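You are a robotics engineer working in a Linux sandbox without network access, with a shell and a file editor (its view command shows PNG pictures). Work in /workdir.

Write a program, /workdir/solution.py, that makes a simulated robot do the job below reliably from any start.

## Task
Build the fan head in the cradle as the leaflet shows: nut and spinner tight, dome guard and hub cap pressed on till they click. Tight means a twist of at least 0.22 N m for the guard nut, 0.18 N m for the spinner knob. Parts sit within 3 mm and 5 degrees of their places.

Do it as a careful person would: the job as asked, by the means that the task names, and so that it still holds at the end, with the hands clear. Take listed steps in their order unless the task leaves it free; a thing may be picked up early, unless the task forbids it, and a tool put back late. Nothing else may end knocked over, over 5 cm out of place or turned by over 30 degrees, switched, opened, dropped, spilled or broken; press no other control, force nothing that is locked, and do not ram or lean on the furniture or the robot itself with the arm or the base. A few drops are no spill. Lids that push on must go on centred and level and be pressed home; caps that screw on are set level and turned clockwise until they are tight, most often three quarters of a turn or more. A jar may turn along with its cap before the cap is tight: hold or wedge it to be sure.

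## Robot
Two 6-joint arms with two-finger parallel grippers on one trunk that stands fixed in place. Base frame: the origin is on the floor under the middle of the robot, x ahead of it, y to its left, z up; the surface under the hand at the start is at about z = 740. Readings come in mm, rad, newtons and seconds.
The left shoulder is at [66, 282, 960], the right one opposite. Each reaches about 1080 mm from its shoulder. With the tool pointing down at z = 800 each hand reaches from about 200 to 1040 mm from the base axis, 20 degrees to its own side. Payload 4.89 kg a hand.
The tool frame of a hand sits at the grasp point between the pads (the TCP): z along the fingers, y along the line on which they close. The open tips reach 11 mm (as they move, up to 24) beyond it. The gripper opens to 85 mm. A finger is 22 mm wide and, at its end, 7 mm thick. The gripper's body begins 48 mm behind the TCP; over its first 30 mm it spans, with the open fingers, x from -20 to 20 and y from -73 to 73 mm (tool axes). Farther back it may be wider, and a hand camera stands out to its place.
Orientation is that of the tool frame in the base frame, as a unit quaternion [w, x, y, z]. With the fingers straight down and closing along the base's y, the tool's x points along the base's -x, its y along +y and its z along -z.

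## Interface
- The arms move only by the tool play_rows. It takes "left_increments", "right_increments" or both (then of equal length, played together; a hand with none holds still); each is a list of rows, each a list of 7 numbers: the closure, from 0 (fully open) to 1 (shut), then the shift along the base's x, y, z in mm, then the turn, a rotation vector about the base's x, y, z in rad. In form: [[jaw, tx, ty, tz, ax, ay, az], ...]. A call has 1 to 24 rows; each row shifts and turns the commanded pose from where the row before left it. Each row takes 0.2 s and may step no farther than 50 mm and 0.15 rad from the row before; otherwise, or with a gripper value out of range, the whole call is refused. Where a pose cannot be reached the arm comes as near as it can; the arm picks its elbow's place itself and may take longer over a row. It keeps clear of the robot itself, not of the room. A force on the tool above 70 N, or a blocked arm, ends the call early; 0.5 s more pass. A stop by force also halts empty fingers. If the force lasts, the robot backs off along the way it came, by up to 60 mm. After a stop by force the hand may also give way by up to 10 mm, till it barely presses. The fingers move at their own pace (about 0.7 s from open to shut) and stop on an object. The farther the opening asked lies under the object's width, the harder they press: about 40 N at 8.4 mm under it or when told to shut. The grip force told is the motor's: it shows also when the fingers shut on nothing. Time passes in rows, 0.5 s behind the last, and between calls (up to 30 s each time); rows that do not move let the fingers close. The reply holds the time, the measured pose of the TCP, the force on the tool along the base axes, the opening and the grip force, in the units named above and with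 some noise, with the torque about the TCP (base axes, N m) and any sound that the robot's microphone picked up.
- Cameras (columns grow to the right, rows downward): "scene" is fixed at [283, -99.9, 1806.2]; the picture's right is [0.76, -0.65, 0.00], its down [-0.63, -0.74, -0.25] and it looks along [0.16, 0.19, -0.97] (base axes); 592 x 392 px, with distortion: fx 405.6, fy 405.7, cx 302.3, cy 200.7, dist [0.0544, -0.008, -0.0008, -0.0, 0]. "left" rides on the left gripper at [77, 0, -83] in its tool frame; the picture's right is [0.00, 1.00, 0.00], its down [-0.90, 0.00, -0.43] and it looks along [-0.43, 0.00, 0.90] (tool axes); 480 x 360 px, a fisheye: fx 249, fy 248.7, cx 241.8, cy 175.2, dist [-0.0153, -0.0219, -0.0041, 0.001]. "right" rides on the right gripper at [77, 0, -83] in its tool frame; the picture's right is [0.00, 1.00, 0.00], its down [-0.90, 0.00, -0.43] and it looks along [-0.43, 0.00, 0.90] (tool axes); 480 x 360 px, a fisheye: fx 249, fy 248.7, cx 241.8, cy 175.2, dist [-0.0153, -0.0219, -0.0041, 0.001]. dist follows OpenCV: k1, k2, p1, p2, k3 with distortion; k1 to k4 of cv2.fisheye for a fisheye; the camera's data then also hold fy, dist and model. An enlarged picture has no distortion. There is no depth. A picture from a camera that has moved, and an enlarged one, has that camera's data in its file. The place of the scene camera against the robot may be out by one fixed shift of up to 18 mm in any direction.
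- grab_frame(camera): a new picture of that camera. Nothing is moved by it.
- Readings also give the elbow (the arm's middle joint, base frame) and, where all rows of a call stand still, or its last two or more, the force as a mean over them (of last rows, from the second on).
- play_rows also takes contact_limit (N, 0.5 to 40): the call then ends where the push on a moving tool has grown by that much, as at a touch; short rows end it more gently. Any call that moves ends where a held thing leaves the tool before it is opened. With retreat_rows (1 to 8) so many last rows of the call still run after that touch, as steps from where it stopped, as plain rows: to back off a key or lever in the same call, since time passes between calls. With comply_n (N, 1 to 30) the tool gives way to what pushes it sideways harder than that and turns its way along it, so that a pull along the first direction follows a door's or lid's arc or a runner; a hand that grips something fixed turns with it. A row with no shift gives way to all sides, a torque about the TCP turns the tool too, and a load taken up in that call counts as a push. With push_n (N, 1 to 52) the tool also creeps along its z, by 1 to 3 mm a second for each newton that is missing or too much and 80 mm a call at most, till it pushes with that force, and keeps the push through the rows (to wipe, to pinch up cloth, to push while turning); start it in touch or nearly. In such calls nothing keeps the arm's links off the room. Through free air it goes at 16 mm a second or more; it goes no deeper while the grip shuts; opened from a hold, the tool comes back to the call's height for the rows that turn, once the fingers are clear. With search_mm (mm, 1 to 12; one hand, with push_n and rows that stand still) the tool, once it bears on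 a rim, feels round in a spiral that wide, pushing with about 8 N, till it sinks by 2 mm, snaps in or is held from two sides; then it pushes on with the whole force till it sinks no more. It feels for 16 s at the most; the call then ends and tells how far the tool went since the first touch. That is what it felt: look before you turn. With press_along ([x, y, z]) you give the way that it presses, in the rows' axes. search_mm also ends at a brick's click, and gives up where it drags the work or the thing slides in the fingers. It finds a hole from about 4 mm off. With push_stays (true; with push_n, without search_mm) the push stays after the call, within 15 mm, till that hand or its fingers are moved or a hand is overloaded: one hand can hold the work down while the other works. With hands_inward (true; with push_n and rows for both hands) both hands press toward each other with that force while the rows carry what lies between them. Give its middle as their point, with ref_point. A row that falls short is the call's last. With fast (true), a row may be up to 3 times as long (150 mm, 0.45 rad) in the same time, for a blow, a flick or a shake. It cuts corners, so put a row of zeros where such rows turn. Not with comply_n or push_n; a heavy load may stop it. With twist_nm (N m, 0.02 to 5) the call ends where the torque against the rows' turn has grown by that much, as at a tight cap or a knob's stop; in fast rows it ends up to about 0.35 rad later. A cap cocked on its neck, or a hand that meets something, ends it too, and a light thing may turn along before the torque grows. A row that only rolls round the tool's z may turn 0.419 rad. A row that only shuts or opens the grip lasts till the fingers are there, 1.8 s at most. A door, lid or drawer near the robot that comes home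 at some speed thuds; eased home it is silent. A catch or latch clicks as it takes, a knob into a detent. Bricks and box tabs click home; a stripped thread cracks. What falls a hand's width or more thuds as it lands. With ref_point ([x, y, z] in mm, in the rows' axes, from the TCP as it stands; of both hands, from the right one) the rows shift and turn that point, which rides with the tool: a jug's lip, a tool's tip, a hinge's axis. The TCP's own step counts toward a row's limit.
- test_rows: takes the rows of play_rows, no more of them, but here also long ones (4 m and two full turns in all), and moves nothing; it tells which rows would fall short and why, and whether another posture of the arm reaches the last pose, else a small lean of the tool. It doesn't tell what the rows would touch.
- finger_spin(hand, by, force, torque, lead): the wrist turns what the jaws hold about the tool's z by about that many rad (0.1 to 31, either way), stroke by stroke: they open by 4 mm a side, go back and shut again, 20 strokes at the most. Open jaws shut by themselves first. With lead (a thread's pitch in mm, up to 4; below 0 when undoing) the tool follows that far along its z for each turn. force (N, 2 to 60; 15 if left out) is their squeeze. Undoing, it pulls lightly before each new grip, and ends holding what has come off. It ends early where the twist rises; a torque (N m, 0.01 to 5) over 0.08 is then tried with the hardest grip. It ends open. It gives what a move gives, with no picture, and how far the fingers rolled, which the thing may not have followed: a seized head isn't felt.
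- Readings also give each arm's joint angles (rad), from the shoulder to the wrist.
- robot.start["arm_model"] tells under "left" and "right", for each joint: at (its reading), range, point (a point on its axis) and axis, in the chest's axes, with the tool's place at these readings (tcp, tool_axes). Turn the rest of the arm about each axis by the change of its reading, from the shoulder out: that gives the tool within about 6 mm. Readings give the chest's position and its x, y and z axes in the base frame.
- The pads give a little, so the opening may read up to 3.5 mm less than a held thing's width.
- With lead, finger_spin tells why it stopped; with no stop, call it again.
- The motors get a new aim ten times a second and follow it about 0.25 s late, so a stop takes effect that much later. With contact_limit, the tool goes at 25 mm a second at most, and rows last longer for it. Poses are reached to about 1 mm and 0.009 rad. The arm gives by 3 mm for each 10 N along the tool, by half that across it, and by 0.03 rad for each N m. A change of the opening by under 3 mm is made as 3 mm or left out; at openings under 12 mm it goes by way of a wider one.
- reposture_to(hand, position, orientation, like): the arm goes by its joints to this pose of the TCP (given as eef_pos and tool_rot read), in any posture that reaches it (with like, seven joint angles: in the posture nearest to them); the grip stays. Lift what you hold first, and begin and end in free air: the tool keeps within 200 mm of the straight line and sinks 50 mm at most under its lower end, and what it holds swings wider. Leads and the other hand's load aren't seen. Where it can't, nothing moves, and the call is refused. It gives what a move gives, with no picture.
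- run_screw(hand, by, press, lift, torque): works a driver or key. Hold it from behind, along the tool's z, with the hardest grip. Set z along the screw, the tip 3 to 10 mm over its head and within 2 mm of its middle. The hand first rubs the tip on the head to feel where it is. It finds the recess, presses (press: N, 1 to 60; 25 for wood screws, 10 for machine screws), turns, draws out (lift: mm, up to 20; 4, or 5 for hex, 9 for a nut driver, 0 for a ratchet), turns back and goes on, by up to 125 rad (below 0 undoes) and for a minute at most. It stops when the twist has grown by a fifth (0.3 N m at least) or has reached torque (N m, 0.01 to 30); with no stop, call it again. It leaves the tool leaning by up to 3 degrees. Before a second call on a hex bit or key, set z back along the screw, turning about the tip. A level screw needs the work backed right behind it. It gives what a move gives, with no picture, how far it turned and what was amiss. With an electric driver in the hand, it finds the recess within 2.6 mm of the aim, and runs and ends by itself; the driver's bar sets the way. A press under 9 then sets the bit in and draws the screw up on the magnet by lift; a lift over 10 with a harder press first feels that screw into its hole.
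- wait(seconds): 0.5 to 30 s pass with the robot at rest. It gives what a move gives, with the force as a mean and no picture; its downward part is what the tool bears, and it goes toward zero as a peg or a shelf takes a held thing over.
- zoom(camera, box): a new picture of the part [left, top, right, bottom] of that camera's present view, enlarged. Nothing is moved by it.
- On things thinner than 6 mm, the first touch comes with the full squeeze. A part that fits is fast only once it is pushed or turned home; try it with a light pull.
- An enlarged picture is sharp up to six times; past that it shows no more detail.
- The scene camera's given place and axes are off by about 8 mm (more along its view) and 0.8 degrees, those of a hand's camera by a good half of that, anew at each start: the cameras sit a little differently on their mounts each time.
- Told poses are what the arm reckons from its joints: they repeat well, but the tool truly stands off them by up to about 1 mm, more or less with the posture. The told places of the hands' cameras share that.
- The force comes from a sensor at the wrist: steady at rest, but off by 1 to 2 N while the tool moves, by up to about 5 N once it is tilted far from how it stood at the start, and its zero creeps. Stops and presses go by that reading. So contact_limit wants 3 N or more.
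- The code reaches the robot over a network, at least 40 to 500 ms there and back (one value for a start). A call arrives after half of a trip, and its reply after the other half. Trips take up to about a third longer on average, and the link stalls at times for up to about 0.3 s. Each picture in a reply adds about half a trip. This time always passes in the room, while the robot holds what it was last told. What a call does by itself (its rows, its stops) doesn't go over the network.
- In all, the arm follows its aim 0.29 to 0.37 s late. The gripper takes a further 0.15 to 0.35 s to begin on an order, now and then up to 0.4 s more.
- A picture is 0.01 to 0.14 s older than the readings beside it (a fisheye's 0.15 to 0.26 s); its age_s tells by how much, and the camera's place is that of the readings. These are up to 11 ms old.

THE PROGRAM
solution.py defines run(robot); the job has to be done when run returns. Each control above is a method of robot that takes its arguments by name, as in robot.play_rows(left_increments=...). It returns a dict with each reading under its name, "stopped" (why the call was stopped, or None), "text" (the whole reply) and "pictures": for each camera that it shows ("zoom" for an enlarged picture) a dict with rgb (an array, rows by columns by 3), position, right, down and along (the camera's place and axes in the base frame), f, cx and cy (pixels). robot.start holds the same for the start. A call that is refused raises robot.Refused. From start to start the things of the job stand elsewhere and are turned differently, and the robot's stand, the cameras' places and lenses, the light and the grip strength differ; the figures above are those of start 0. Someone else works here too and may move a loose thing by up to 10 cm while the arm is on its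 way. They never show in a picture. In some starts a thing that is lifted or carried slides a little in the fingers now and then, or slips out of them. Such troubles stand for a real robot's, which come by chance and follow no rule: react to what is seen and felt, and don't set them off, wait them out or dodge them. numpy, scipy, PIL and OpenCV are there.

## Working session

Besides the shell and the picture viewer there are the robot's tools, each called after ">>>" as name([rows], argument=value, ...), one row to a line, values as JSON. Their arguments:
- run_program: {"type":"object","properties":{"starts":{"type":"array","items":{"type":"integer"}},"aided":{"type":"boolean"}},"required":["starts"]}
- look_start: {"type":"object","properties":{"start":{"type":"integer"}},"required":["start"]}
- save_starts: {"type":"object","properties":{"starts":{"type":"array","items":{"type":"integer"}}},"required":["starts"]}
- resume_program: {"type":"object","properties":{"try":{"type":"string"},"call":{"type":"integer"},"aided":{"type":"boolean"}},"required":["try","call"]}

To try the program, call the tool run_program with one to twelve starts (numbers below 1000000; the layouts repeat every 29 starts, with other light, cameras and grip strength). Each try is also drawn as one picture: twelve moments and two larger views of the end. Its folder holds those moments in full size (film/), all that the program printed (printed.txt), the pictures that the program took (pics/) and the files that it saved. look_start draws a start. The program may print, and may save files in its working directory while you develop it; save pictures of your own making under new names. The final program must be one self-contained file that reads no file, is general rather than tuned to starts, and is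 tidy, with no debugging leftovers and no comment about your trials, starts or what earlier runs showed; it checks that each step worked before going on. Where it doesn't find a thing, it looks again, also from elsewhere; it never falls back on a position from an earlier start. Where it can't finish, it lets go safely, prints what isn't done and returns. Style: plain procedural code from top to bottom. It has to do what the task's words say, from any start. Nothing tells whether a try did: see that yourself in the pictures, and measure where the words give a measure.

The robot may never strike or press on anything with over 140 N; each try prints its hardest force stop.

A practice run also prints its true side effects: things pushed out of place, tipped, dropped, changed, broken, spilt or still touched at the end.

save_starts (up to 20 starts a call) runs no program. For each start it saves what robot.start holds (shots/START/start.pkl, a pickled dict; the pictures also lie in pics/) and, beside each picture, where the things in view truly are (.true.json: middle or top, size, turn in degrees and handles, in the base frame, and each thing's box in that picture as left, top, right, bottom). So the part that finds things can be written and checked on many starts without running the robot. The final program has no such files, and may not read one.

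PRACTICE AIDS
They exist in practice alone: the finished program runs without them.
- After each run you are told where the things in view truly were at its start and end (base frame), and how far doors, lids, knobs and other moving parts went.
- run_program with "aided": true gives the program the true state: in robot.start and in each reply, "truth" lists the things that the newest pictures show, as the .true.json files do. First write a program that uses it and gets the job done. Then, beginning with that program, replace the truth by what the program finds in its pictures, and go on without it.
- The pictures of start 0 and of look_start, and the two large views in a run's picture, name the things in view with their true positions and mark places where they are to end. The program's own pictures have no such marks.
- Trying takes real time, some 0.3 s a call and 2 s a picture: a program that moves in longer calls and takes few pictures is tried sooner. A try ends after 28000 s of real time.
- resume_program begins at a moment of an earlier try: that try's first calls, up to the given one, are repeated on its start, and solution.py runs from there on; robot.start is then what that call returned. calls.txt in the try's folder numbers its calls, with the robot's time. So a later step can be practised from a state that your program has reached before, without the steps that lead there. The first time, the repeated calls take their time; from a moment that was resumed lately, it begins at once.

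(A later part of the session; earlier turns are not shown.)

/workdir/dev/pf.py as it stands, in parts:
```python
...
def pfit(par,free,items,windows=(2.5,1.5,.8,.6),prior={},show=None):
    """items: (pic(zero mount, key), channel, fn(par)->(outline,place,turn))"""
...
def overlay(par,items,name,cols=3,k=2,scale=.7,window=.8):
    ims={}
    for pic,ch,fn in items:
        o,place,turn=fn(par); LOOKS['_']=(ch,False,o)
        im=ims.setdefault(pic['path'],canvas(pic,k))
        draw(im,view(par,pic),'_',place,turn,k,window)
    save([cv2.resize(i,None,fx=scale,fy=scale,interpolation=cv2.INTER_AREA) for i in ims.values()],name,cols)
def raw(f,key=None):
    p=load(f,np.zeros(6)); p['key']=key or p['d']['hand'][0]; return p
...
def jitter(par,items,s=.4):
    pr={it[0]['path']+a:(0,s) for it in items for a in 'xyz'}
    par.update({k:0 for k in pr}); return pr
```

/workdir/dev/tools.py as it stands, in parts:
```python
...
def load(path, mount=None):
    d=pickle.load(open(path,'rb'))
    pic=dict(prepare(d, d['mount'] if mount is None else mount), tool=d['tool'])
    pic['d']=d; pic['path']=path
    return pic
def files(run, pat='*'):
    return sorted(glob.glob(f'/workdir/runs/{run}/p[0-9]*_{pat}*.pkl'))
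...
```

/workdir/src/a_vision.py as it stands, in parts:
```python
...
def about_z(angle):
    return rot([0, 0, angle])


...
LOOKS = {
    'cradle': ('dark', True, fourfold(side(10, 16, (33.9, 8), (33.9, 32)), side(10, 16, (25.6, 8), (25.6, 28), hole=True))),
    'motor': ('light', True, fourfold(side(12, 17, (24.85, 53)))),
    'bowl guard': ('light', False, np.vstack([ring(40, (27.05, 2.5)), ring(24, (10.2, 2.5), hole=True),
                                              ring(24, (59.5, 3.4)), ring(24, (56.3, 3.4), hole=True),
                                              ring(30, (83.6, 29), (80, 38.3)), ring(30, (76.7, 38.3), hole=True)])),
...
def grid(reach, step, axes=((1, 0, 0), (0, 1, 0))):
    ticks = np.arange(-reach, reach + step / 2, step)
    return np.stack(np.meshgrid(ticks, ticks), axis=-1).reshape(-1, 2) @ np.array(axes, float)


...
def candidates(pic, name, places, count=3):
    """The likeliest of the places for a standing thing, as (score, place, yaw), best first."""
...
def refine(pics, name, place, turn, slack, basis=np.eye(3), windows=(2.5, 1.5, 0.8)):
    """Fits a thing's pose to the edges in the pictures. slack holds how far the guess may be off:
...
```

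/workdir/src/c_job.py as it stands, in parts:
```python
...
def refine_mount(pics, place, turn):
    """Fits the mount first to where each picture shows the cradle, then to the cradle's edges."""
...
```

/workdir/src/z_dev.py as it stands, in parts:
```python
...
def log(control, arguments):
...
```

View /workdir/runs/026_start7/film.png

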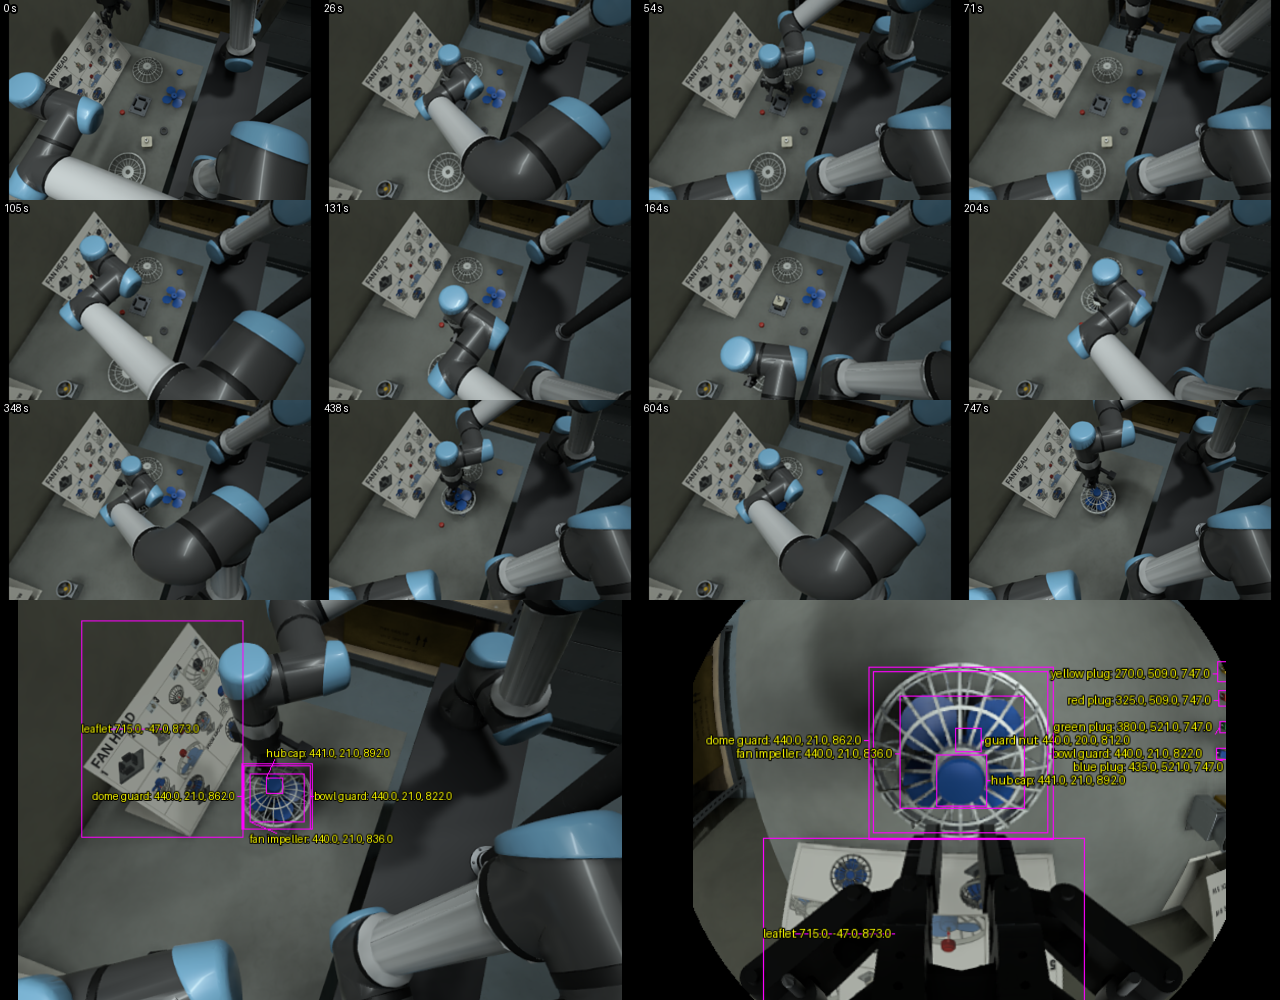

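```bash
cd /workdir; cat > dev/v8.py <<'E'
exec(open('/workdir/dev/pf.py').read())
run=sys.argv[1]; h=sys.argv[2]
fs=files(run); cal=[f for f in fs if 'calibrate' in f]
cal=cal[:6] if h=='l' else cal[6:12]
m=[load(f)['d']['mount'] for f in fs[13:19] if load(f)['d']['hand'][0]==h][0]
line=[l for l in open(f'/workdir/runs/{run}/log.txt') if 'calibrated '+h in l][0]
import re
v=[float(x) for x in re.findall(r'-?\d+\.?\d*',line)]
par=dict(X=v[1],Y=v[2],W=v[4]); par.update({h+a:x for a,x in zip('xyzabc',m*[1,1,1,1e3,1e3,1e3])})
O=LOOKS['cradle'][2]
fn=lambda p:(O,np.array([p['X'],p['Y'],740]),about_z(np.radians(p['W'])))
items=[(raw(f),'dark',fn) for f in cal]
print(par)
overlay(par,items,'m1',3,2,.65)
free=list(par)
pr=jitter(par,items,.4); pr.update({h+a:(0,8) for a in 'abc'})
par=pfit(par,free+[k for k in pr if '/' in k],items,(1.5,.8,.6),pr)
print(np.array([par[k] for k in pr if '/' in k]).reshape(-1,3).T)
E
python3 dev/v8.py 026_start1 r;  python3 dev/v8.py 026_start7 r; python3 dev/v8.py 026_start8 l; python3 dev/v8.py 026_start6 l; python3 dev/v8.py 026_start6 r
```

```text
{'X': 540.77, 'Y': -30.12, 'W': -0.0, 'rx': np.float64(-1.4345604155031049), 'ry': np.float64(0.2402680224968654), 'rz': np.float64(7.542374432157452), 'ra': np.float64(3.767395932438823), 'rb': np.float64(9.015860561092039), 'rc': np.float64(3.946883812188025)}
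median |res| [0.03 0.02 0.03 0.04 0.05 0.02]
{'X': 540.16, 'Y': -29.48, 'W': 0.02, 'rx': -0.66, 'ry': -1.23, 'rz': 7.24, 'ra': -0.1, 'rb': 8.39, 'rc': 3.4}
[[ 0.01 -0.05 -0.74  0.18 -0.64  0.21]
 [-0.09 -0.1   0.12  0.12 -0.02 -0.01]
 [ 0.15 -0.18 -0.05 -0.77  0.28  0.01]]
{'X': 440.22, 'Y': 20.25, 'W': -0.08, 'rx': np.float64(-1.4397614700378334), 'ry': np.float64(-0.5915664063728796), 'rz': np.float64(-1.2218336011617628), 'ra': np.float64(-12.414134877326067), 'rb': np.float64(11.27675906572108), 'rc': np.float64(2.3033666679817424)}
median |res| [0.04 0.04 0.04 0.04 0.04 0.02]
{'X': 439.58, 'Y': 20.92, 'W': -0.05, 'rx': -0.51, 'ry': -1.28, 'rz': -1.39, 'ra': -12.83, 'rb': 10.14, 'rc': 1.19}
[[ 0.06 -0.02  0.05  0.1  -0.14 -0.06]
 [-0.01 -0.03 -0.04  0.04  0.    0.03]
 [-0.28 -0.02 -0.   -0.13  0.27  0.18]]
{'X': 491.35, 'Y': 70.6, 'W': -0.41, 'lx': np.float64(-1.0750363077089378), 'ly': np.float64(-2.6587410090320134), 'lz': np.float64(1.0145577648980244), 'la': np.float64(-1.321542870315255), 'lb': np.float64(10.00742291483641), 'lc': np.float64(3.3711775624576625)}
median |res| [0.03 0.04 0.02 0.02 0.04 0.03]
{'X': 491.13, 'Y': 70.31, 'W': -0.24, 'lx': 0.08, 'ly': -3.99, 'lz': 1.35, 'la': -5.88, 'lb': 4.42, 'lc': -1.07}
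[[-1.12 -0.08 -0.09  0.21 -0.05  0.18]
 [-0.08  0.    0.61  0.4  -0.09 -0.15]
 [-0.08  0.28 -0.   -0.21 -0.03  0.11]]
{'X': 540.48, 'Y': -30.95, 'W': -0.16, 'lx': np.float64(-1.2969543261996912), 'ly': np.float64(3.8429053607397083), 'lz': np.float64(6.152158622506189), 'la': np.float64(-9.142134535740878), 'lb': np.float64(7.562416428734639), 'lc': np.float64(9.812421658616259)}
median |res| [0.05 0.02 0.02 0.03 0.06 0.03]
{'X': 540.49, 'Y': -31.0, 'W': -0.13, 'lx': -1.17, 'ly': 3.21, 'lz': 6.42, 'la': -11.59, 'lb': 7.07, 'lc': 9.21}
[[ 0.05  0.13 -0.17  0.15 -0.07 -0.1 ]
 [ 0.08 -0.19  0.19  0.02 -0.19  0.05]
 [ 0.09  0.03  0.07 -0.12 -0.1   0.02]]
{'X': 541.93, 'Y': -31.69, 'W': -0.19, 'rx': np.float64(-1.4454141873116333), 'ry': np.float64(-1.4944714323323742), 'rz': np.float64(9.801851167590444), 'ra': np.float64(-2.4841894966799787), 'rb': np.float64(2.608288834365719), 'rc': np.float64(-5.549225450803742)}
median |res| [0.05 0.04 0.02 0.02 0.03 0.03]
{'X': 541.41, 'Y': -31.24, 'W': -0.05, 'rx': -0.22, 'ry': -1.88, 'rz': 9.56, 'ra': -2.57, 'rb': -0.3, 'rc': -8.64}
[[ 0.01 -0.01  0.48  0.08 -0.1  -0.16]
 [ 1.63  0.01  0.02  0.04  0.   -0.18]
 [ 0.16 -0.   -0.3  -0.17  0.09  0.08]]
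```

View /workdir/dev/m1.png

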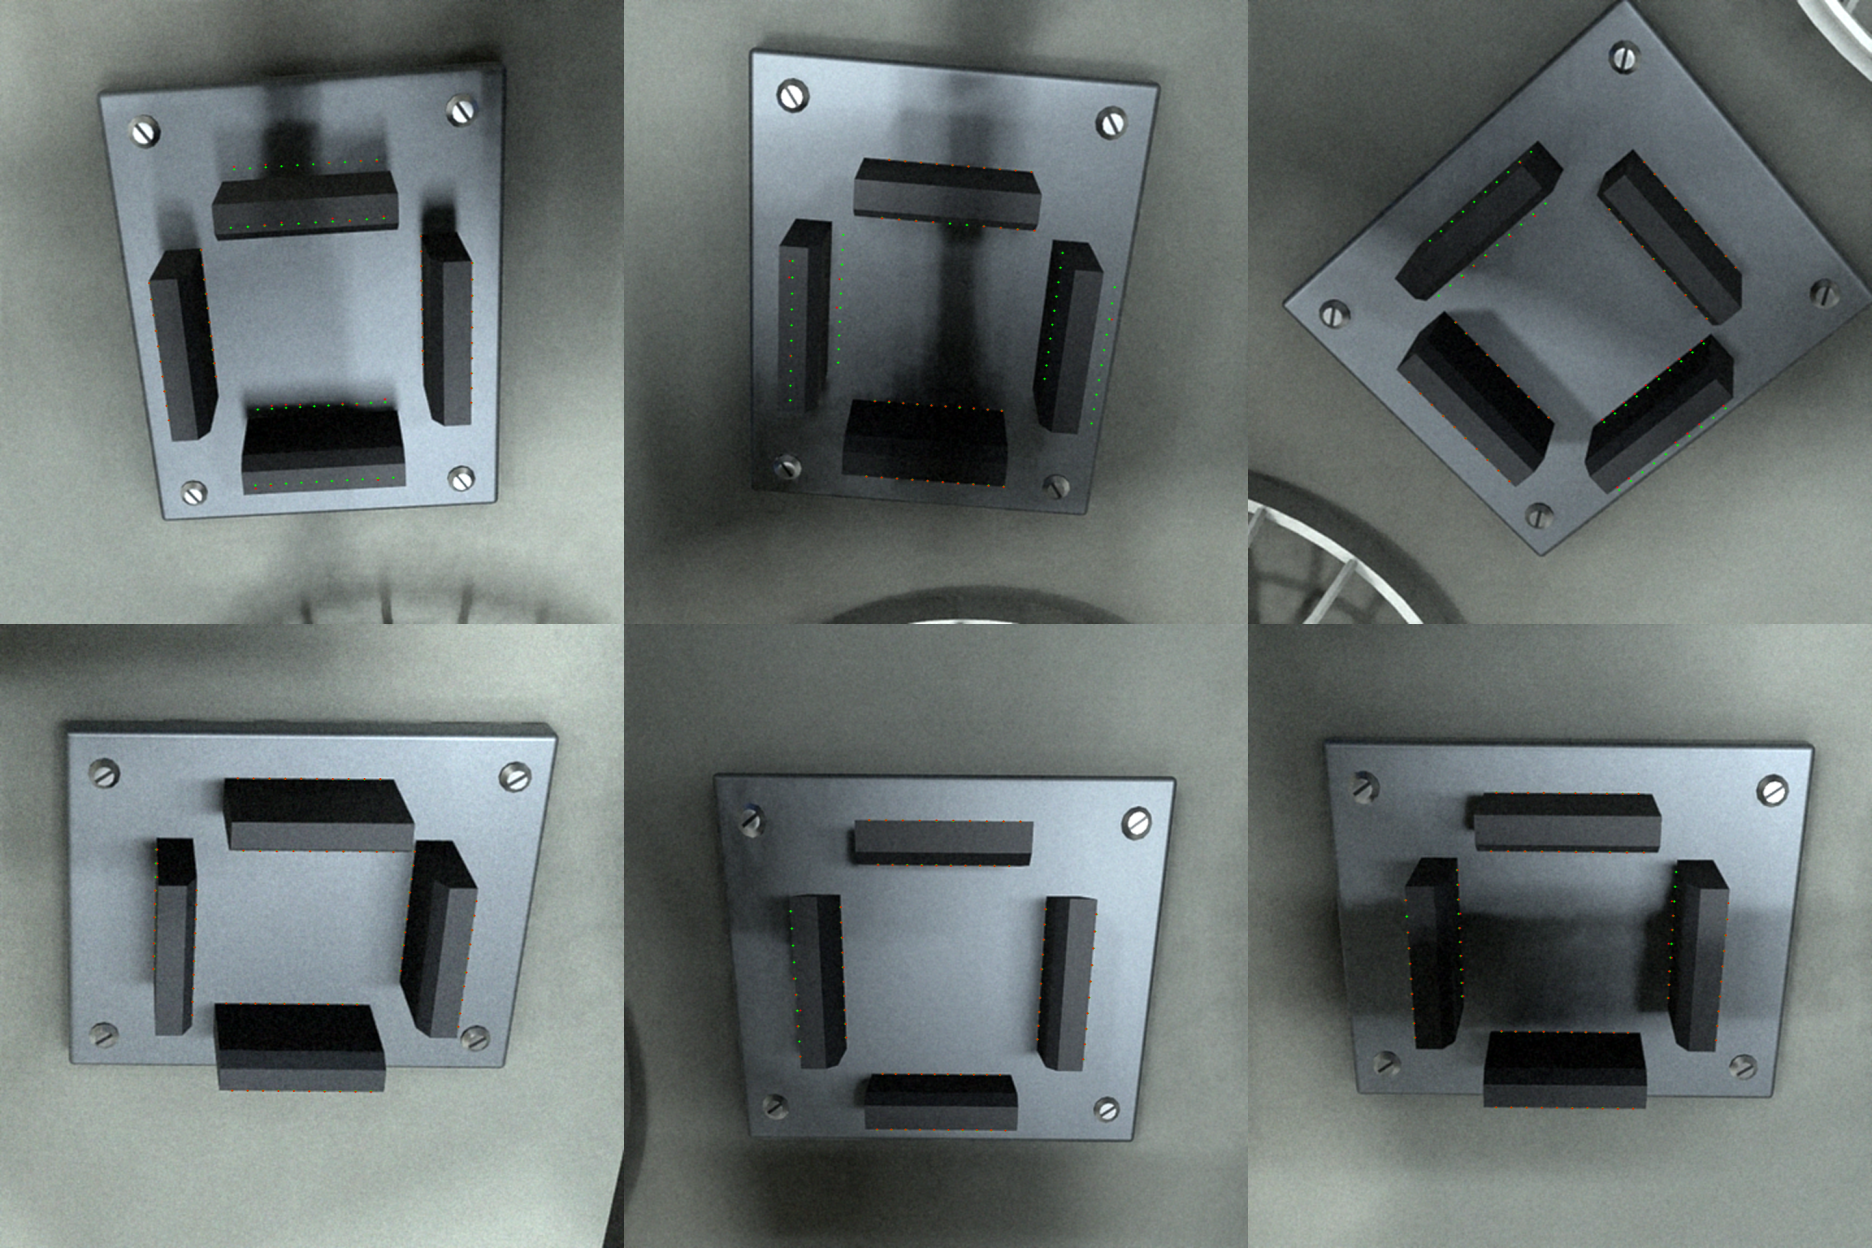

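```bash
cd /workdir; cat > dev/v9.py <<'E'
exec(open('/workdir/dev/pf.py').read())
for run,h in (('026_start6','r'),('026_start7','r'),('026_start3','r')):
    fs=files(run); cal=[f for f in fs if 'calibrate' in f]
    cal=cal[:6] if h=='l' else cal[6:12]
    pics=[load(f) for f in cal]
    place=pics[0]['d']['state']['place']; yaw=0
    for p in pics:
        s,seen,yaw=candidates(p,'cradle',place+grid(24,2),1)[0]; p['seen']=(s,seen)
        a,t,sh,_=refine([p],'cradle',seen,about_z(yaw),[2,2,6,0,0,.05])
        print(round(s,2),seen,np.degrees(yaw),'|',a,round(sh,2),p['tool'][0], p['d']['mount'])
    place=np.mean([p['seen'][1] for p in pics],axis=0)
    print(refine_mount(pics,place,about_z(yaw)))
E
python3 dev/v9.py
```

```text
0.94 [540.8 -37.6 740. ] -2.0 | [540.65 -39.88 748.78] 0.76 [541.  -30.7 890.4] [0. 0. 0. 0. 0. 0.]
0.91 [540.  -31.6 740. ] 0.0 | [540.   -28.28 749.23] 0.96 [540.9 -30.9 890.6] [0. 0. 0. 0. 0. 0.]
1.0 [540. -32. 740.] 0.0 | [538.68 -28.66 749.07] 1.0 [540.3  18.6 979.7] [0. 0. 0. 0. 0. 0.]
0.93 [544.  -29.6 740. ] -2.0 | [538.72 -31.09 749.07] 1.0 [471.3 -71.5 939.4] [0. 0. 0. 0. 0. 0.]
0.86 [539.6 -32.8 740. ] 0.0 | [538.59 -31.7  749.05] 0.72 [591.3 -30.9 884.9] [0. 0. 0. 0. 0. 0.]
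0.92 [542.  -30.8 740. ] -2.0 | [538.71 -30.6  748.98] 0.94 [541.7 -31.  885. ] [0. 0. 0. 0. 0. 0.]
(array([541.93, -31.69, 740.  ]), array([[ 1.,  0.,  0.],
       [-0.,  1.,  0.],
       [ 0.,  0.,  1.]]), np.float64(0.75), array([-1.45, -1.49,  9.8 , -0.  ,  0.  , -0.01]))
0.95 [440.2  11.4 740. ] 0.0 | [441.25  12.44 738.82] 0.78 [435.4  16.2 890.7] [0. 0. 0. 0. 0. 0.]
1.0 [437.8  22.6 740. ] -2.0 | [437.7   21.79 738.15] 0.99 [435.5  16.2 890. ] [0. 0. 0. 0. 0. 0.]
1.0 [435.8  20.2 740. ] 0.0 | [435.91  20.3  738.23] 1.0 [435.1  67.  980.2] [0. 0. 0. 0. 0. 0.]
1.0 [435.8  17.4 740. ] 0.0 | [438.06  18.37 736.74] 1.0 [365.9 -22.9 940.3] [0. 0. 0. 0. 0. 0.]
0.99 [437.4  18.6 740. ] 0.0 | [438.87  19.24 738.35] 0.9 [486.2  16.9 885.2] [0. 0. 0. 0. 0. 0.]
0.97 [439.   20.2 740. ] 0.0 | [438.75  19.09 737.74] 0.99 [436.2  16.8 885.4] [0. 0. 0. 0. 0. 0.]
(array([440.22,  20.25, 740.  ]), array([[ 1.,  0.,  0.],
       [-0.,  1.,  0.],
       [ 0.,  0.,  1.]]), np.float64(0.7958333333333333), array([-1.44, -0.59, -1.22, -0.01,  0.01,  0.  ]))
0.92 [592.  118.4 740. ] 0.0 | [591.96 115.37 748.55] 0.96 [588.4 119.6 889.9] [0. 0. 0. 0. 0. 0.]
0.87 [586.8 122.  740. ] 0.0 | [586.16 125.49 748.4 ] 0.99 [588.1 120.  890. ] [0. 0. 0. 0. 0. 0.]
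0.99 [585.2 118.8 740. ] 0.0 | [583.81 121.71 748.43] 1.0 [588.3 169.3 980.2] [0. 0. 0. 0. 0. 0.]
0.87 [589.2 118.4 740. ] -2.0 | [584.28 117.85 748.5 ] 1.0 [517.9  79.7 940. ] [0. 0. 0. 0. 0. 0.]
0.89 [586.  117.2 740. ] 0.0 | [584.57 117.72 748.43] 1.0 [638.1 119.4 884.3] [0. 0. 0. 0. 0. 0.]
0.86 [587.2 118.  740. ] 0.0 | [584.18 117.86 748.25] 0.94 [588.3 119.9 885. ] [0. 0. 0. 0. 0. 0.]
(array([589.42, 120.7 , 740.  ]), array([[ 1., -0.,  0.],
       [ 0.,  1.,  0.],
       [ 0.,  0.,  1.]]), np.float64(0.9833333333333333), array([ 2.89,  1.04,  9.67,  0.  , -0.  ,  0.  ]))
```

```bash
cd /workdir && ls && cat build.sh && wc -l src/* && cat src/a_vision.py
```

```text
__pycache__
build.sh
dev
pics
runs
shots
solution.py
src
start0
#!/bin/bash
cd /workdir
if [ "$1" = final ]; then cat src/a_vision.py src/b_robot.py src/c_job.py | grep -v '#DEV$' > solution.py
else cat src/a_vision.py src/b_robot.py src/c_job.py src/z_dev.py $2 > solution.py; fi
python3 -m py_compile solution.py && wc -l solution.py
  226 src/a_vision.py
  127 src/b_robot.py
  427 src/c_job.py
   73 src/z_dev.py
  853 total
"""Builds the fan head in its cradle, in the leaflet's order.

The hand cameras find the cradle and the parts by their outlines; the cradle also serves to
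calibrate each camera. Every part is measured in the hand, lowered by touch, screwed or pressed
home where it has to be, and checked in a picture. Lengths are in mm, angles in rad.
"""
import cv2
import numpy as np
from scipy.spatial.transform import Rotation

TABLE = 740.0
UP = np.array([0.0, 0.0, 1.0])


# ---------------------------------------------------------------- outlines of the parts

def rot(vector):
    return Rotation.from_rotvec(vector).as_matrix()


def about_z(angle):
    return rot([0, 0, angle])


def elements(base, out, near, far):
    """Edge elements in a part's frame (z from its foot), four vectors each: where the edge shows
    when its wall faces the camera, where it shows when the wall faces away, the level direction
    out of the part, and the wall's normal. near and far are (distance along out, height)."""
    base, out = np.broadcast_arrays(np.array(base, float), np.array(out, float))
    (a, low), (b, high) = near, far or near
    return np.stack([base + a * out + low * UP, base + b * out + high * UP, out, (high - low) * out + (a - b) * UP], axis=1)


def ring(count, near, far=None, hole=False):
    angle = (np.arange(count) + 0.5) * 2 * np.pi / count
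    out = np.stack([np.cos(angle), np.sin(angle), 0 * angle], axis=1)
    if hole:
        return elements([0, 0, 0], -out, (-near[0], near[1]), far and (-far[0], far[1]))
    return elements([0, 0, 0], out, near, far)


def side(count, half, near, far=None, hole=False):
    base = np.outer(np.linspace(-half, half, count), [0, 1, 0])
    if hole:
        return elements(base, [-1, 0, 0], (-near[0], near[1]), far and (-far[0], far[1]))
    return elements(base, [1, 0, 0], near, far)


def fourfold(*pieces):
    return np.vstack([piece @ about_z(k * np.pi / 2).T for k in range(4) for piece in pieces])


def blade():
    angle = np.radians(np.arange(-135, 136, 15))[:, None]
    radius = np.interp(abs(angle), np.radians(np.arange(0, 136, 15)), [24.6, 25.1, 25.5, 24.7, 24.8, 26.1, 26.7, 26.3, 25, 24.3])
    out = np.hstack([np.cos(angle), np.sin(angle), 0 * angle])
    return elements([41, 0, 9.7] + radius * out + (7.1 * np.sin(angle) - 1.85 * np.sin(2 * angle)) * UP, out, (0, -1), (0, 1))


# Per thing: the picture channel in which it stands out, whether its yaw shows, and its outline.
LOOKS = {
    'cradle': ('dark', True, fourfold(side(10, 16, (33.9, 8), (33.9, 32)), side(10, 16, (25.6, 8), (25.6, 28), hole=True))),
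    'motor': ('light', True, fourfold(side(12, 17, (24.85, 53)))),
    'bowl guard': ('light', False, np.vstack([ring(40, (27.05, 2.5)), ring(24, (10.2, 2.5), hole=True),
                                              ring(24, (59.5, 3.4)), ring(24, (56.3, 3.4), hole=True),
                                              ring(30, (83.6, 29), (80, 38.3)), ring(30, (76.7, 38.3), hole=True)])),
    'guard nut': ('dark', False, np.vstack([ring(60, (20.4, 0), (20, 11.5)), ring(20, (10.3, 0), (10.3, 12.2), hole=True)])),
    'impeller': ('blue', True, fourfold(blade())),
    'spinner knob': ('red', False, ring(48, (13.05, 0), (13.05, 12))),
    'dome guard': ('light', False, np.vstack([ring(40, (21.8, 50)), ring(30, (51.4, 39.3)), ring(30, (48.1, 39.3), hole=True),
                                              ring(30, (83.8, 11.1)), ring(30, (80.1, 11.1), hole=True)])),
    'hub cap': ('blue', False, ring(60, (18, 0), (18, 10.3))),
}
ON_TABLE = {'motor': 'bright', 'guard nut': 'grey'}


# ---------------------------------------------------------------- finding outlines in pictures

def prepare(shot, mount):
    """A picture with its camera's pose corrected by mount, and the channels made from it."""
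    u, _, vt = np.linalg.svd(np.array([shot['right'], shot['down'], shot['along']], float).T)
    rgb = cv2.GaussianBlur(np.asarray(shot['rgb'], np.float32), (0, 0), 0.8)
    r, g, b = (c - np.median(c) for c in np.log(rgb + 12).transpose(2, 0, 1))
    light, tint = (r + g + b) / 3, b - (r + g) / 2
    gaudy = cv2.dilate(np.uint8((light > 0.33) | (abs(tint) > 0.25) | (abs(r - g) > 0.15)), np.ones((5, 5)))
    pic = {'eye': np.array(shot['position'], float), 'axes': u @ vt, 'f': float(shot['f']),
           'centre': np.array([shot['cx'], shot['cy']], float), 'rgb': rgb,
           'light': light / 0.1, 'dark': -light / 0.1, 'bright': np.maximum(light, 0) / 0.2,
           'grey': np.where(gaudy, np.float32('nan'), (2 * tint - light) / 0.12),
           'red': (r - g) / 0.3, 'blue': (b - r) / 0.3}
    return remount(pic, mount)


def remount(pic, change):
    return dict(pic, eye=pic['eye'] + pic['axes'] @ change[:3], axes=pic['axes'] @ rot(change[3:]))


def project(pic, points):
    seen = (points - pic['eye']) @ pic['axes']
    return seen[..., :2] / seen[..., 2:] * pic['f'] + pic['centre']


def sample(image, columns, rows):
    return cv2.remap(image, np.float32(columns), np.float32(rows), cv2.INTER_LINEAR, borderValue=(np.nan,) * 3)


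def finger_reach(opening):
    """How far the finger tips stand beyond the TCP at an opening."""
    return np.sqrt(57.15 ** 2 - (opening / 2 - 5.5) ** 2) - 32.9


def in_view(pic, points):
    """Which points lie in the picture and not behind the fingers."""
    pixels = project(pic, points)
    clear = ((pixels > 3) & (pixels < np.array(pic['rgb'].shape[1::-1]) - 4)).all(axis=1)
    tcp, axes, opening = pic['tool']
    eye, points = (pic['eye'] - tcp) @ axes, (points - tcp) @ axes
    for x in (11, 0, -11):
        _, y, z = (eye + (points - eye) * ((x - eye[0]) / np.minimum(points[:, :1] - eye[0], -1e-6))).T
        back, beside = finger_reach(opening) + 1 - z, abs(y) - opening / 2
        clear &= ~((points[:, 0] < x + 2) & (back > 0) & (beside > -1) & (beside < 14 + 0.75 * back))
    return clear


def match(pic, channel, outline, places, turn, gap):
    """For each of the places, the share of the outline that the picture shows there."""
    near, far, out, wall = np.float32(outline @ turn.T @ pic['axes']).transpose(1, 0, 2)
    scores = []
    for block in np.array_split(np.float32((places - pic['eye']) @ pic['axes']), len(places) // 500 + 1):
        facing = block @ wall.T + (far * wall).sum(axis=1) < 0
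        seen = [block[:, k, None] + np.where(facing, near[:, k], far[:, k]) for k in range(3)]
        sides = []
        for step in (-gap * out, gap * out):
            scale = pic['f'] / (seen[2] + step[:, 2])
            sides.append(sample(pic[channel], *((seen[k] + step[:, k]) * scale + float(pic['centre'][k]) for k in range(2))))
        scores.append(np.nan_to_num(np.tanh(sides[0] - sides[1])).mean(axis=1))
    return np.concatenate(scores)


def grid(reach, step, axes=((1, 0, 0), (0, 1, 0))):
    ticks = np.arange(-reach, reach + step / 2, step)
    return np.stack(np.meshgrid(ticks, ticks), axis=-1).reshape(-1, 2) @ np.array(axes, float)


def best_near(pic, name, place, yaw):
    """The best (score, place, yaw) of a standing thing within a few mm and degrees of a guess."""
    channel, has_yaw, outline = LOOKS[name]
    places = place + grid(4, 0.8)
    tries = [(match(pic, ON_TABLE.get(name, channel), outline, places, about_z(a), 1.6), a)
             for a in yaw + np.radians(np.arange(-8, 9, 2) if has_yaw else [0])]
    scores, yaw = max(tries, key=lambda t: t[0].max())
    return scores.max(), places[scores.argmax()], yaw


def candidates(pic, name, places, count=3):
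    """The likeliest of the places for a standing thing, as (score, place, yaw), best first."""
    channel, has_yaw, outline = LOOKS[name]
    places = places[in_view(pic, places)]
    if len(places) == 0:
        return []
    yaws = np.radians(np.arange(0, 90, 10) if has_yaw else [0])
    scores = np.array([match(pic, ON_TABLE.get(name, channel), outline, places, about_z(yaw), 2.5) for yaw in yaws])
    found = []
    for _ in range(count):
        k, i = np.unravel_index(scores.argmax(), scores.shape)
        scores[:, np.linalg.norm(places - places[i], axis=1) < 12] = -1
        found.append(best_near(pic, name, places[i], yaws[k]))
    return sorted(found, key=lambda f: -f[0])


def trace(pic, name, place, turn, window):
    """The picture's edges within a window across the outline: the outline's points, the edges'
    pixels, their normals scaled to mm, and how many points were in view."""
    channel, _, outline = LOOKS[name]
    near, far, out, wall = outline.transpose(1, 0, 2)
    facing = (((pic['eye'] - place) @ turn - far) * wall).sum(axis=1) > 0
    own = np.where(facing[:, None], near, far)
    points = place + own @ turn.T
    pixels = project(pic, points)
    along = project(pic, points + 0.1 * np.cross(UP, out) @ turn.T) - pixels
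    along /= np.linalg.norm(along, axis=1, keepdims=True)
    across = along[:, ::-1] * [1, -1]
    across *= np.sign(((project(pic, points + 0.1 * out @ turn.T) - pixels) * across).sum(axis=1, keepdims=True))
    scale = pic['f'] / np.linalg.norm(place - pic['eye'])
    half = int(max(5, 2 * window * scale))
    ticks = np.arange(-half - 2, half + 3) / 2
    lines = [(pixels + k * along)[:, None] + across[:, None] * ticks[:, None] for k in (-1.5, 0, 1.5)]
    colour, level = (sum(sample(pic[c], at[..., 0], at[..., 1]) for at in lines) / 3 for c in ('rgb', channel))
    slope = np.nan_to_num(np.linalg.norm(colour[:, 2:] - colour[:, :-2], axis=2))
    left, middle, right = slope[:, :-2], slope[:, 1:-1], slope[:, 2:]
    peak = (middle >= left) & (middle > right) & (middle > 1.5) & (level[:, 4:] < level[:, :-4])
    merit = peak * np.sqrt(middle) * np.exp(-0.5 * (ticks[2:-2] / (0.35 * half)) ** 2)
    best = np.arange(len(own)), merit.argmax(axis=1)
    bend = np.minimum(left[best] - 2 * middle[best] + right[best], -1e-6)
    offset = ticks[2:-2][best[1]] + 0.25 * (left[best] - right[best]) / bend
    visible = in_view(pic, points)
    good = peak[best] & visible
    return own[good], (pixels + across * offset[:, None])[good], across[good] / scale, visible.sum()


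def refine(pics, name, place, turn, slack, basis=np.eye(3), windows=(2.5, 1.5, 0.8)):
    """Fits a thing's pose to the edges in the pictures. slack holds how far the guess may be off:
    shifts along and turns about the basis' axes and, if given, six errors of the camera's mount.
    Returns the place, the turn, the share of the outline that fits and the mount's errors."""
    slack = np.pad(np.array(slack, float), (0, 12 - len(slack)))

    def unpack(x):
        x = x * slack
        return place + basis @ x[:3], rot(basis @ x[3:6]) @ turn, [remount(pic, x[6:]) for pic in pics]

    def misfit(x):
        at, turned, views = unpack(x)
        return np.concatenate([((project(view, at + own @ turned.T) - pixels) * normals).sum(axis=1)
                               for view, (own, pixels, normals, _) in zip(views, traces)])

    x = np.zeros(12)
    for window in windows:
        at, turned, views = unpack(x)
        traces = [trace(view, name, at, turned, window) for view in views]
        for _ in range(5):
            errors = misfit(x)
            slopes = np.stack([(misfit(x + 1e-3 * e) - errors) / 1e-3 for e in np.eye(12)], axis=1)
            weighted = slopes.T / (1 + (errors / (0.3 * window)) ** 2) / 0.5 ** 2
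            x = x - np.linalg.solve(weighted @ slopes + np.eye(12), weighted @ errors + x)
    share = (abs(misfit(x)) < 0.6).sum() / max(20, sum(t[3] for t in traces))
    return *unpack(x)[:2], share, x[6:] * slack[6:]
```

```bash
cd /workdir && cat src/b_robot.py && cat src/z_dev.py
```

```text
# ---------------------------------------------------------------- moving and looking

DOWN = np.diag([-1.0, 1.0, -1.0])
CAMERA = np.array([77.0, 0.0, -83.0])
CAMERA_AXES = np.array([[0, 1, 0], [-0.903, 0, -0.429], [-0.429, 0, 0.903]]).T
PARK = {'left': (400, 480, 1090), 'right': (400, -480, 1090)}

# The state of the run. A pose is (x, y, z, lean about x, lean about y, yaw) of a tool pointing down.
robot = None
reading = {}
aim, jaw, mount, axis, places = {}, {}, {}, {}, {}


def orientation(pose):
    return rot([pose[3], pose[4], 0]) @ about_z(pose[5]) @ DOWN


def pose_of(position, axes, near_yaw):
    lean = np.cross(axes[:, 2], UP)
    lean *= 1 / np.sinc(np.arccos(np.clip(-axes[2, 2], -1, 1)) / np.pi)
    level = rot(-lean) @ axes @ DOWN
    yaw = np.arctan2(level[1, 0], level[0, 0])
    return np.array([*position, *lean[:2], near_yaw + (yaw - near_yaw + np.pi) % (2 * np.pi) - np.pi])


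def upright(x, y, z, yaw=0.0):
    return np.array([x, y, z, 0, 0, yaw], float)


def measured(hand):
    w, x, y, z = reading[hand + '_tool_rot']
    joints = reading[hand + '_joint angles']
    return pose_of(reading[hand + '_eef_pos'], Rotation.from_quat([x, y, z, w]).as_matrix(), joints[-1] - joints[0])


def width(hand):
    return reading[hand + '_grip_width']


def call(control, **arguments):
    reading.clear()
    reading.update(getattr(robot, control)(**arguments))
    log(control, arguments)  #DEV


def closure(opening):
    return float(np.clip(1 - opening / 85, 0, 1))


def rows_along(hand, poses):
    return [[jaw[hand], *map(float, b[:3] - a[:3]),
             *map(float, Rotation.from_matrix(orientation(b) @ orientation(a).T).as_rotvec())]
            for a, b in zip(poses, poses[1:])]


def move(hand, pose, step=40.0, **options):
    """Takes the tool to a pose in a straight line; tells whether it got there."""
    start = aim[hand]
    change = pose - start
    count = int(max(np.linalg.norm(change[:3]) / step, np.linalg.norm(change[3:]) / 0.13)) + 1
    rows = rows_along(hand, list(np.linspace(start, pose, count + 1)) + [pose] * (0 if options else 2))
    for first in range(0, len(rows), 24):
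        call('play_rows', **{hand + '_increments': rows[first:first + 24]}, **options)
        if reading['stopped']:
            break
    error = measured(hand) - pose
    arrived = not reading['stopped'] and np.linalg.norm(error[:3]) < 3 and np.linalg.norm(error[3:]) < 0.03
    aim[hand] = pose + (0.3 if arrived else 1) * error
    return arrived


def rise(hand, z):
    move(hand, np.array([*aim[hand][:2], max(z, aim[hand][2]), *aim[hand][3:]]))


def lower(hand, pose):
    """Goes down slowly; stops at a light touch and then tells False."""
    return move(hand, pose, step=2.5, contact_limit=4)


def grip(hand, opening):
    jaw[hand] = closure(opening)
    call('play_rows', **{hand + '_increments': [[jaw[hand], 0, 0, 0, 0, 0, 0]]})


def push(hand, force, rows=6):
    call('play_rows', **{hand + '_increments': [[jaw[hand], 0, 0, 0, 0, 0, 0]] * rows}, push_n=force)
    aim[hand] = measured(hand)


def reachable(hand, *poses):
    reply = robot.test_rows(**{hand + '_increments': rows_along(hand, [aim[hand], *poses])})
    'short' in reply['text'] and note('test', reply['text'][:200])  #DEV
    return 'in reach' in reply['text'] and 'short' not in reply['text']


def travel(hand, pose):
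    """Takes the empty hand to a pose, over everything on the table, with the other arm out of the way."""
    for other in PARK:
        if other != hand and np.linalg.norm(aim[other][:3] - PARK[other]) > 10:
            rise(other, PARK[other][2])
            move(other, upright(*PARK[other]))
    height = max(pose[2], TABLE + 200)
    rise(hand, height)
    move(hand, np.array([*pose[:2], max(height, min(aim[hand][2], height + 100)), *pose[3:]]))
    return move(hand, pose)


def look(hand, point=None, radius=0):
    """An enlarged picture of what lies within a radius of a point, or of all in front of the fingers."""
    lens = robot.start['pictures'][hand]
    rows, columns = lens['rgb'].shape[:2]
    pose = measured(hand)
    centre, half = np.array([lens['cx'], 120.0]), 120.0
    if point is not None:
        ray = ((point - pose[:3]) @ orientation(pose) - CAMERA) @ CAMERA_AXES
        across = np.hypot(*ray[:2]) + 1e-9
        centre = [lens['cx'], lens['cy']] + ray[:2] / across * np.arctan2(across, ray[2]) * lens['f']
        half = np.clip(np.arctan(radius / np.linalg.norm(ray)) * lens['f'], 45, 130)
    centre = np.clip(centre, half, [columns - half, rows - half])
    box = [int(v) for v in (*(centre - half), *(centre + half))]
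    shot = robot.zoom(camera=hand, box=box)['pictures']['zoom']
    pic = dict(prepare(shot, mount[hand]), tool=(pose[:3], orientation(pose), width(hand)))
    keep(hand, shot, pic)  #DEV
    return pic


# ---- development only
import pickle, time
np.set_printoptions(precision=2, suppress=True, linewidth=200)
_log = open('log.txt', 'w', buffering=1)
_n = [0]
_names = {'motor': 'fan motor', 'impeller': 'fan impeller'}
_truth = {}


def note(*words):
    print(f"[{reading.get('t', 0):6.1f}]", *[round(float(w), 2) if isinstance(w, (float, np.floating)) else w for w in words], file=_log)
    if words[0] in ('sight', 'in hand', 'inspect') and _truth:
        t = _truth.get(_names.get(words[1], words[1]))
        print('            TRUE', t and (t['centre'][:2], t['foot_top_z'], 'tilt', t['tilt'], 'yaw', t['yaw']), file=_log)


def log(control, arguments):
    known = ('t:', 'left_', 'right_', 'chest', 'left joints', 'right joints', 'fingers rolled', 'strokes', 'stopped: the twist')
    extra = [l[:200] for l in reading['text'].split('\n') if l and not l.startswith(known) and 'changed by as much' not in l]
    if extra:
        note('   !', control, extra)
    now = {t['name']: t for t in reading.get('truth') or []}
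    for k, t in now.items():
        state = np.array([*t['centre'], t['tilt']], float)
        held = _held[1] and k == _names.get(_held[1], _held[1])
        if held:
            tool = measured(_held[0])
            rel = np.array([*((state[:3] - tool[:3]) @ orientation(tool)), state[3], (t['yaw'] - np.degrees(tool[5]) + 180) % 360 - 180])
            if _held[2] is None or abs(rel - _held[2]).max() > 2.1:
                note('   HELD', k, rel, 'tool', tool, 'w', width(_held[0]))
                _held[2] = rel
        elif k in _last and abs(state - _last[k]).max() > 2.1:
            note('   MOVED', k, _last[k], '->', state, t['foot_top_z'])
        _last[k] = state


_held = [None, None, None]
_last = {}


def watch(hand, name):
    _held[:] = [hand, name, None]


def keep(hand, shot, pic):
    import sys
    f = sys._getframe(2)
    _n[0] += 1
    name = f.f_locals.get('name', '')
    pickle.dump(dict(shot, hand=hand, tool=pic['tool'], mount=mount[hand], name=name, t=reading['t'], truth=dict(_truth),
                     axis=axis.get(hand), state={k: f.f_locals[k] for k in ('offset', 'turn', 'place', 'before', 'height') if k in f.f_locals}),
                open(f"p{_n[0]:03d}_{f.f_code.co_name}_{name.split(' ')[0]}.pkl", 'wb'))


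_run = run


def run(the_robot):
    zoom = the_robot.zoom

    class Proxy:
        def __getattr__(self, k):
            return getattr(the_robot, k)

        def zoom(self, **k):
            r = zoom(**k)
            _truth.clear()
            _truth.update({t['name']: t for t in r.get('truth') or []})
            return r
    _run(Proxy())
    note('END', done, time.process_time())
```

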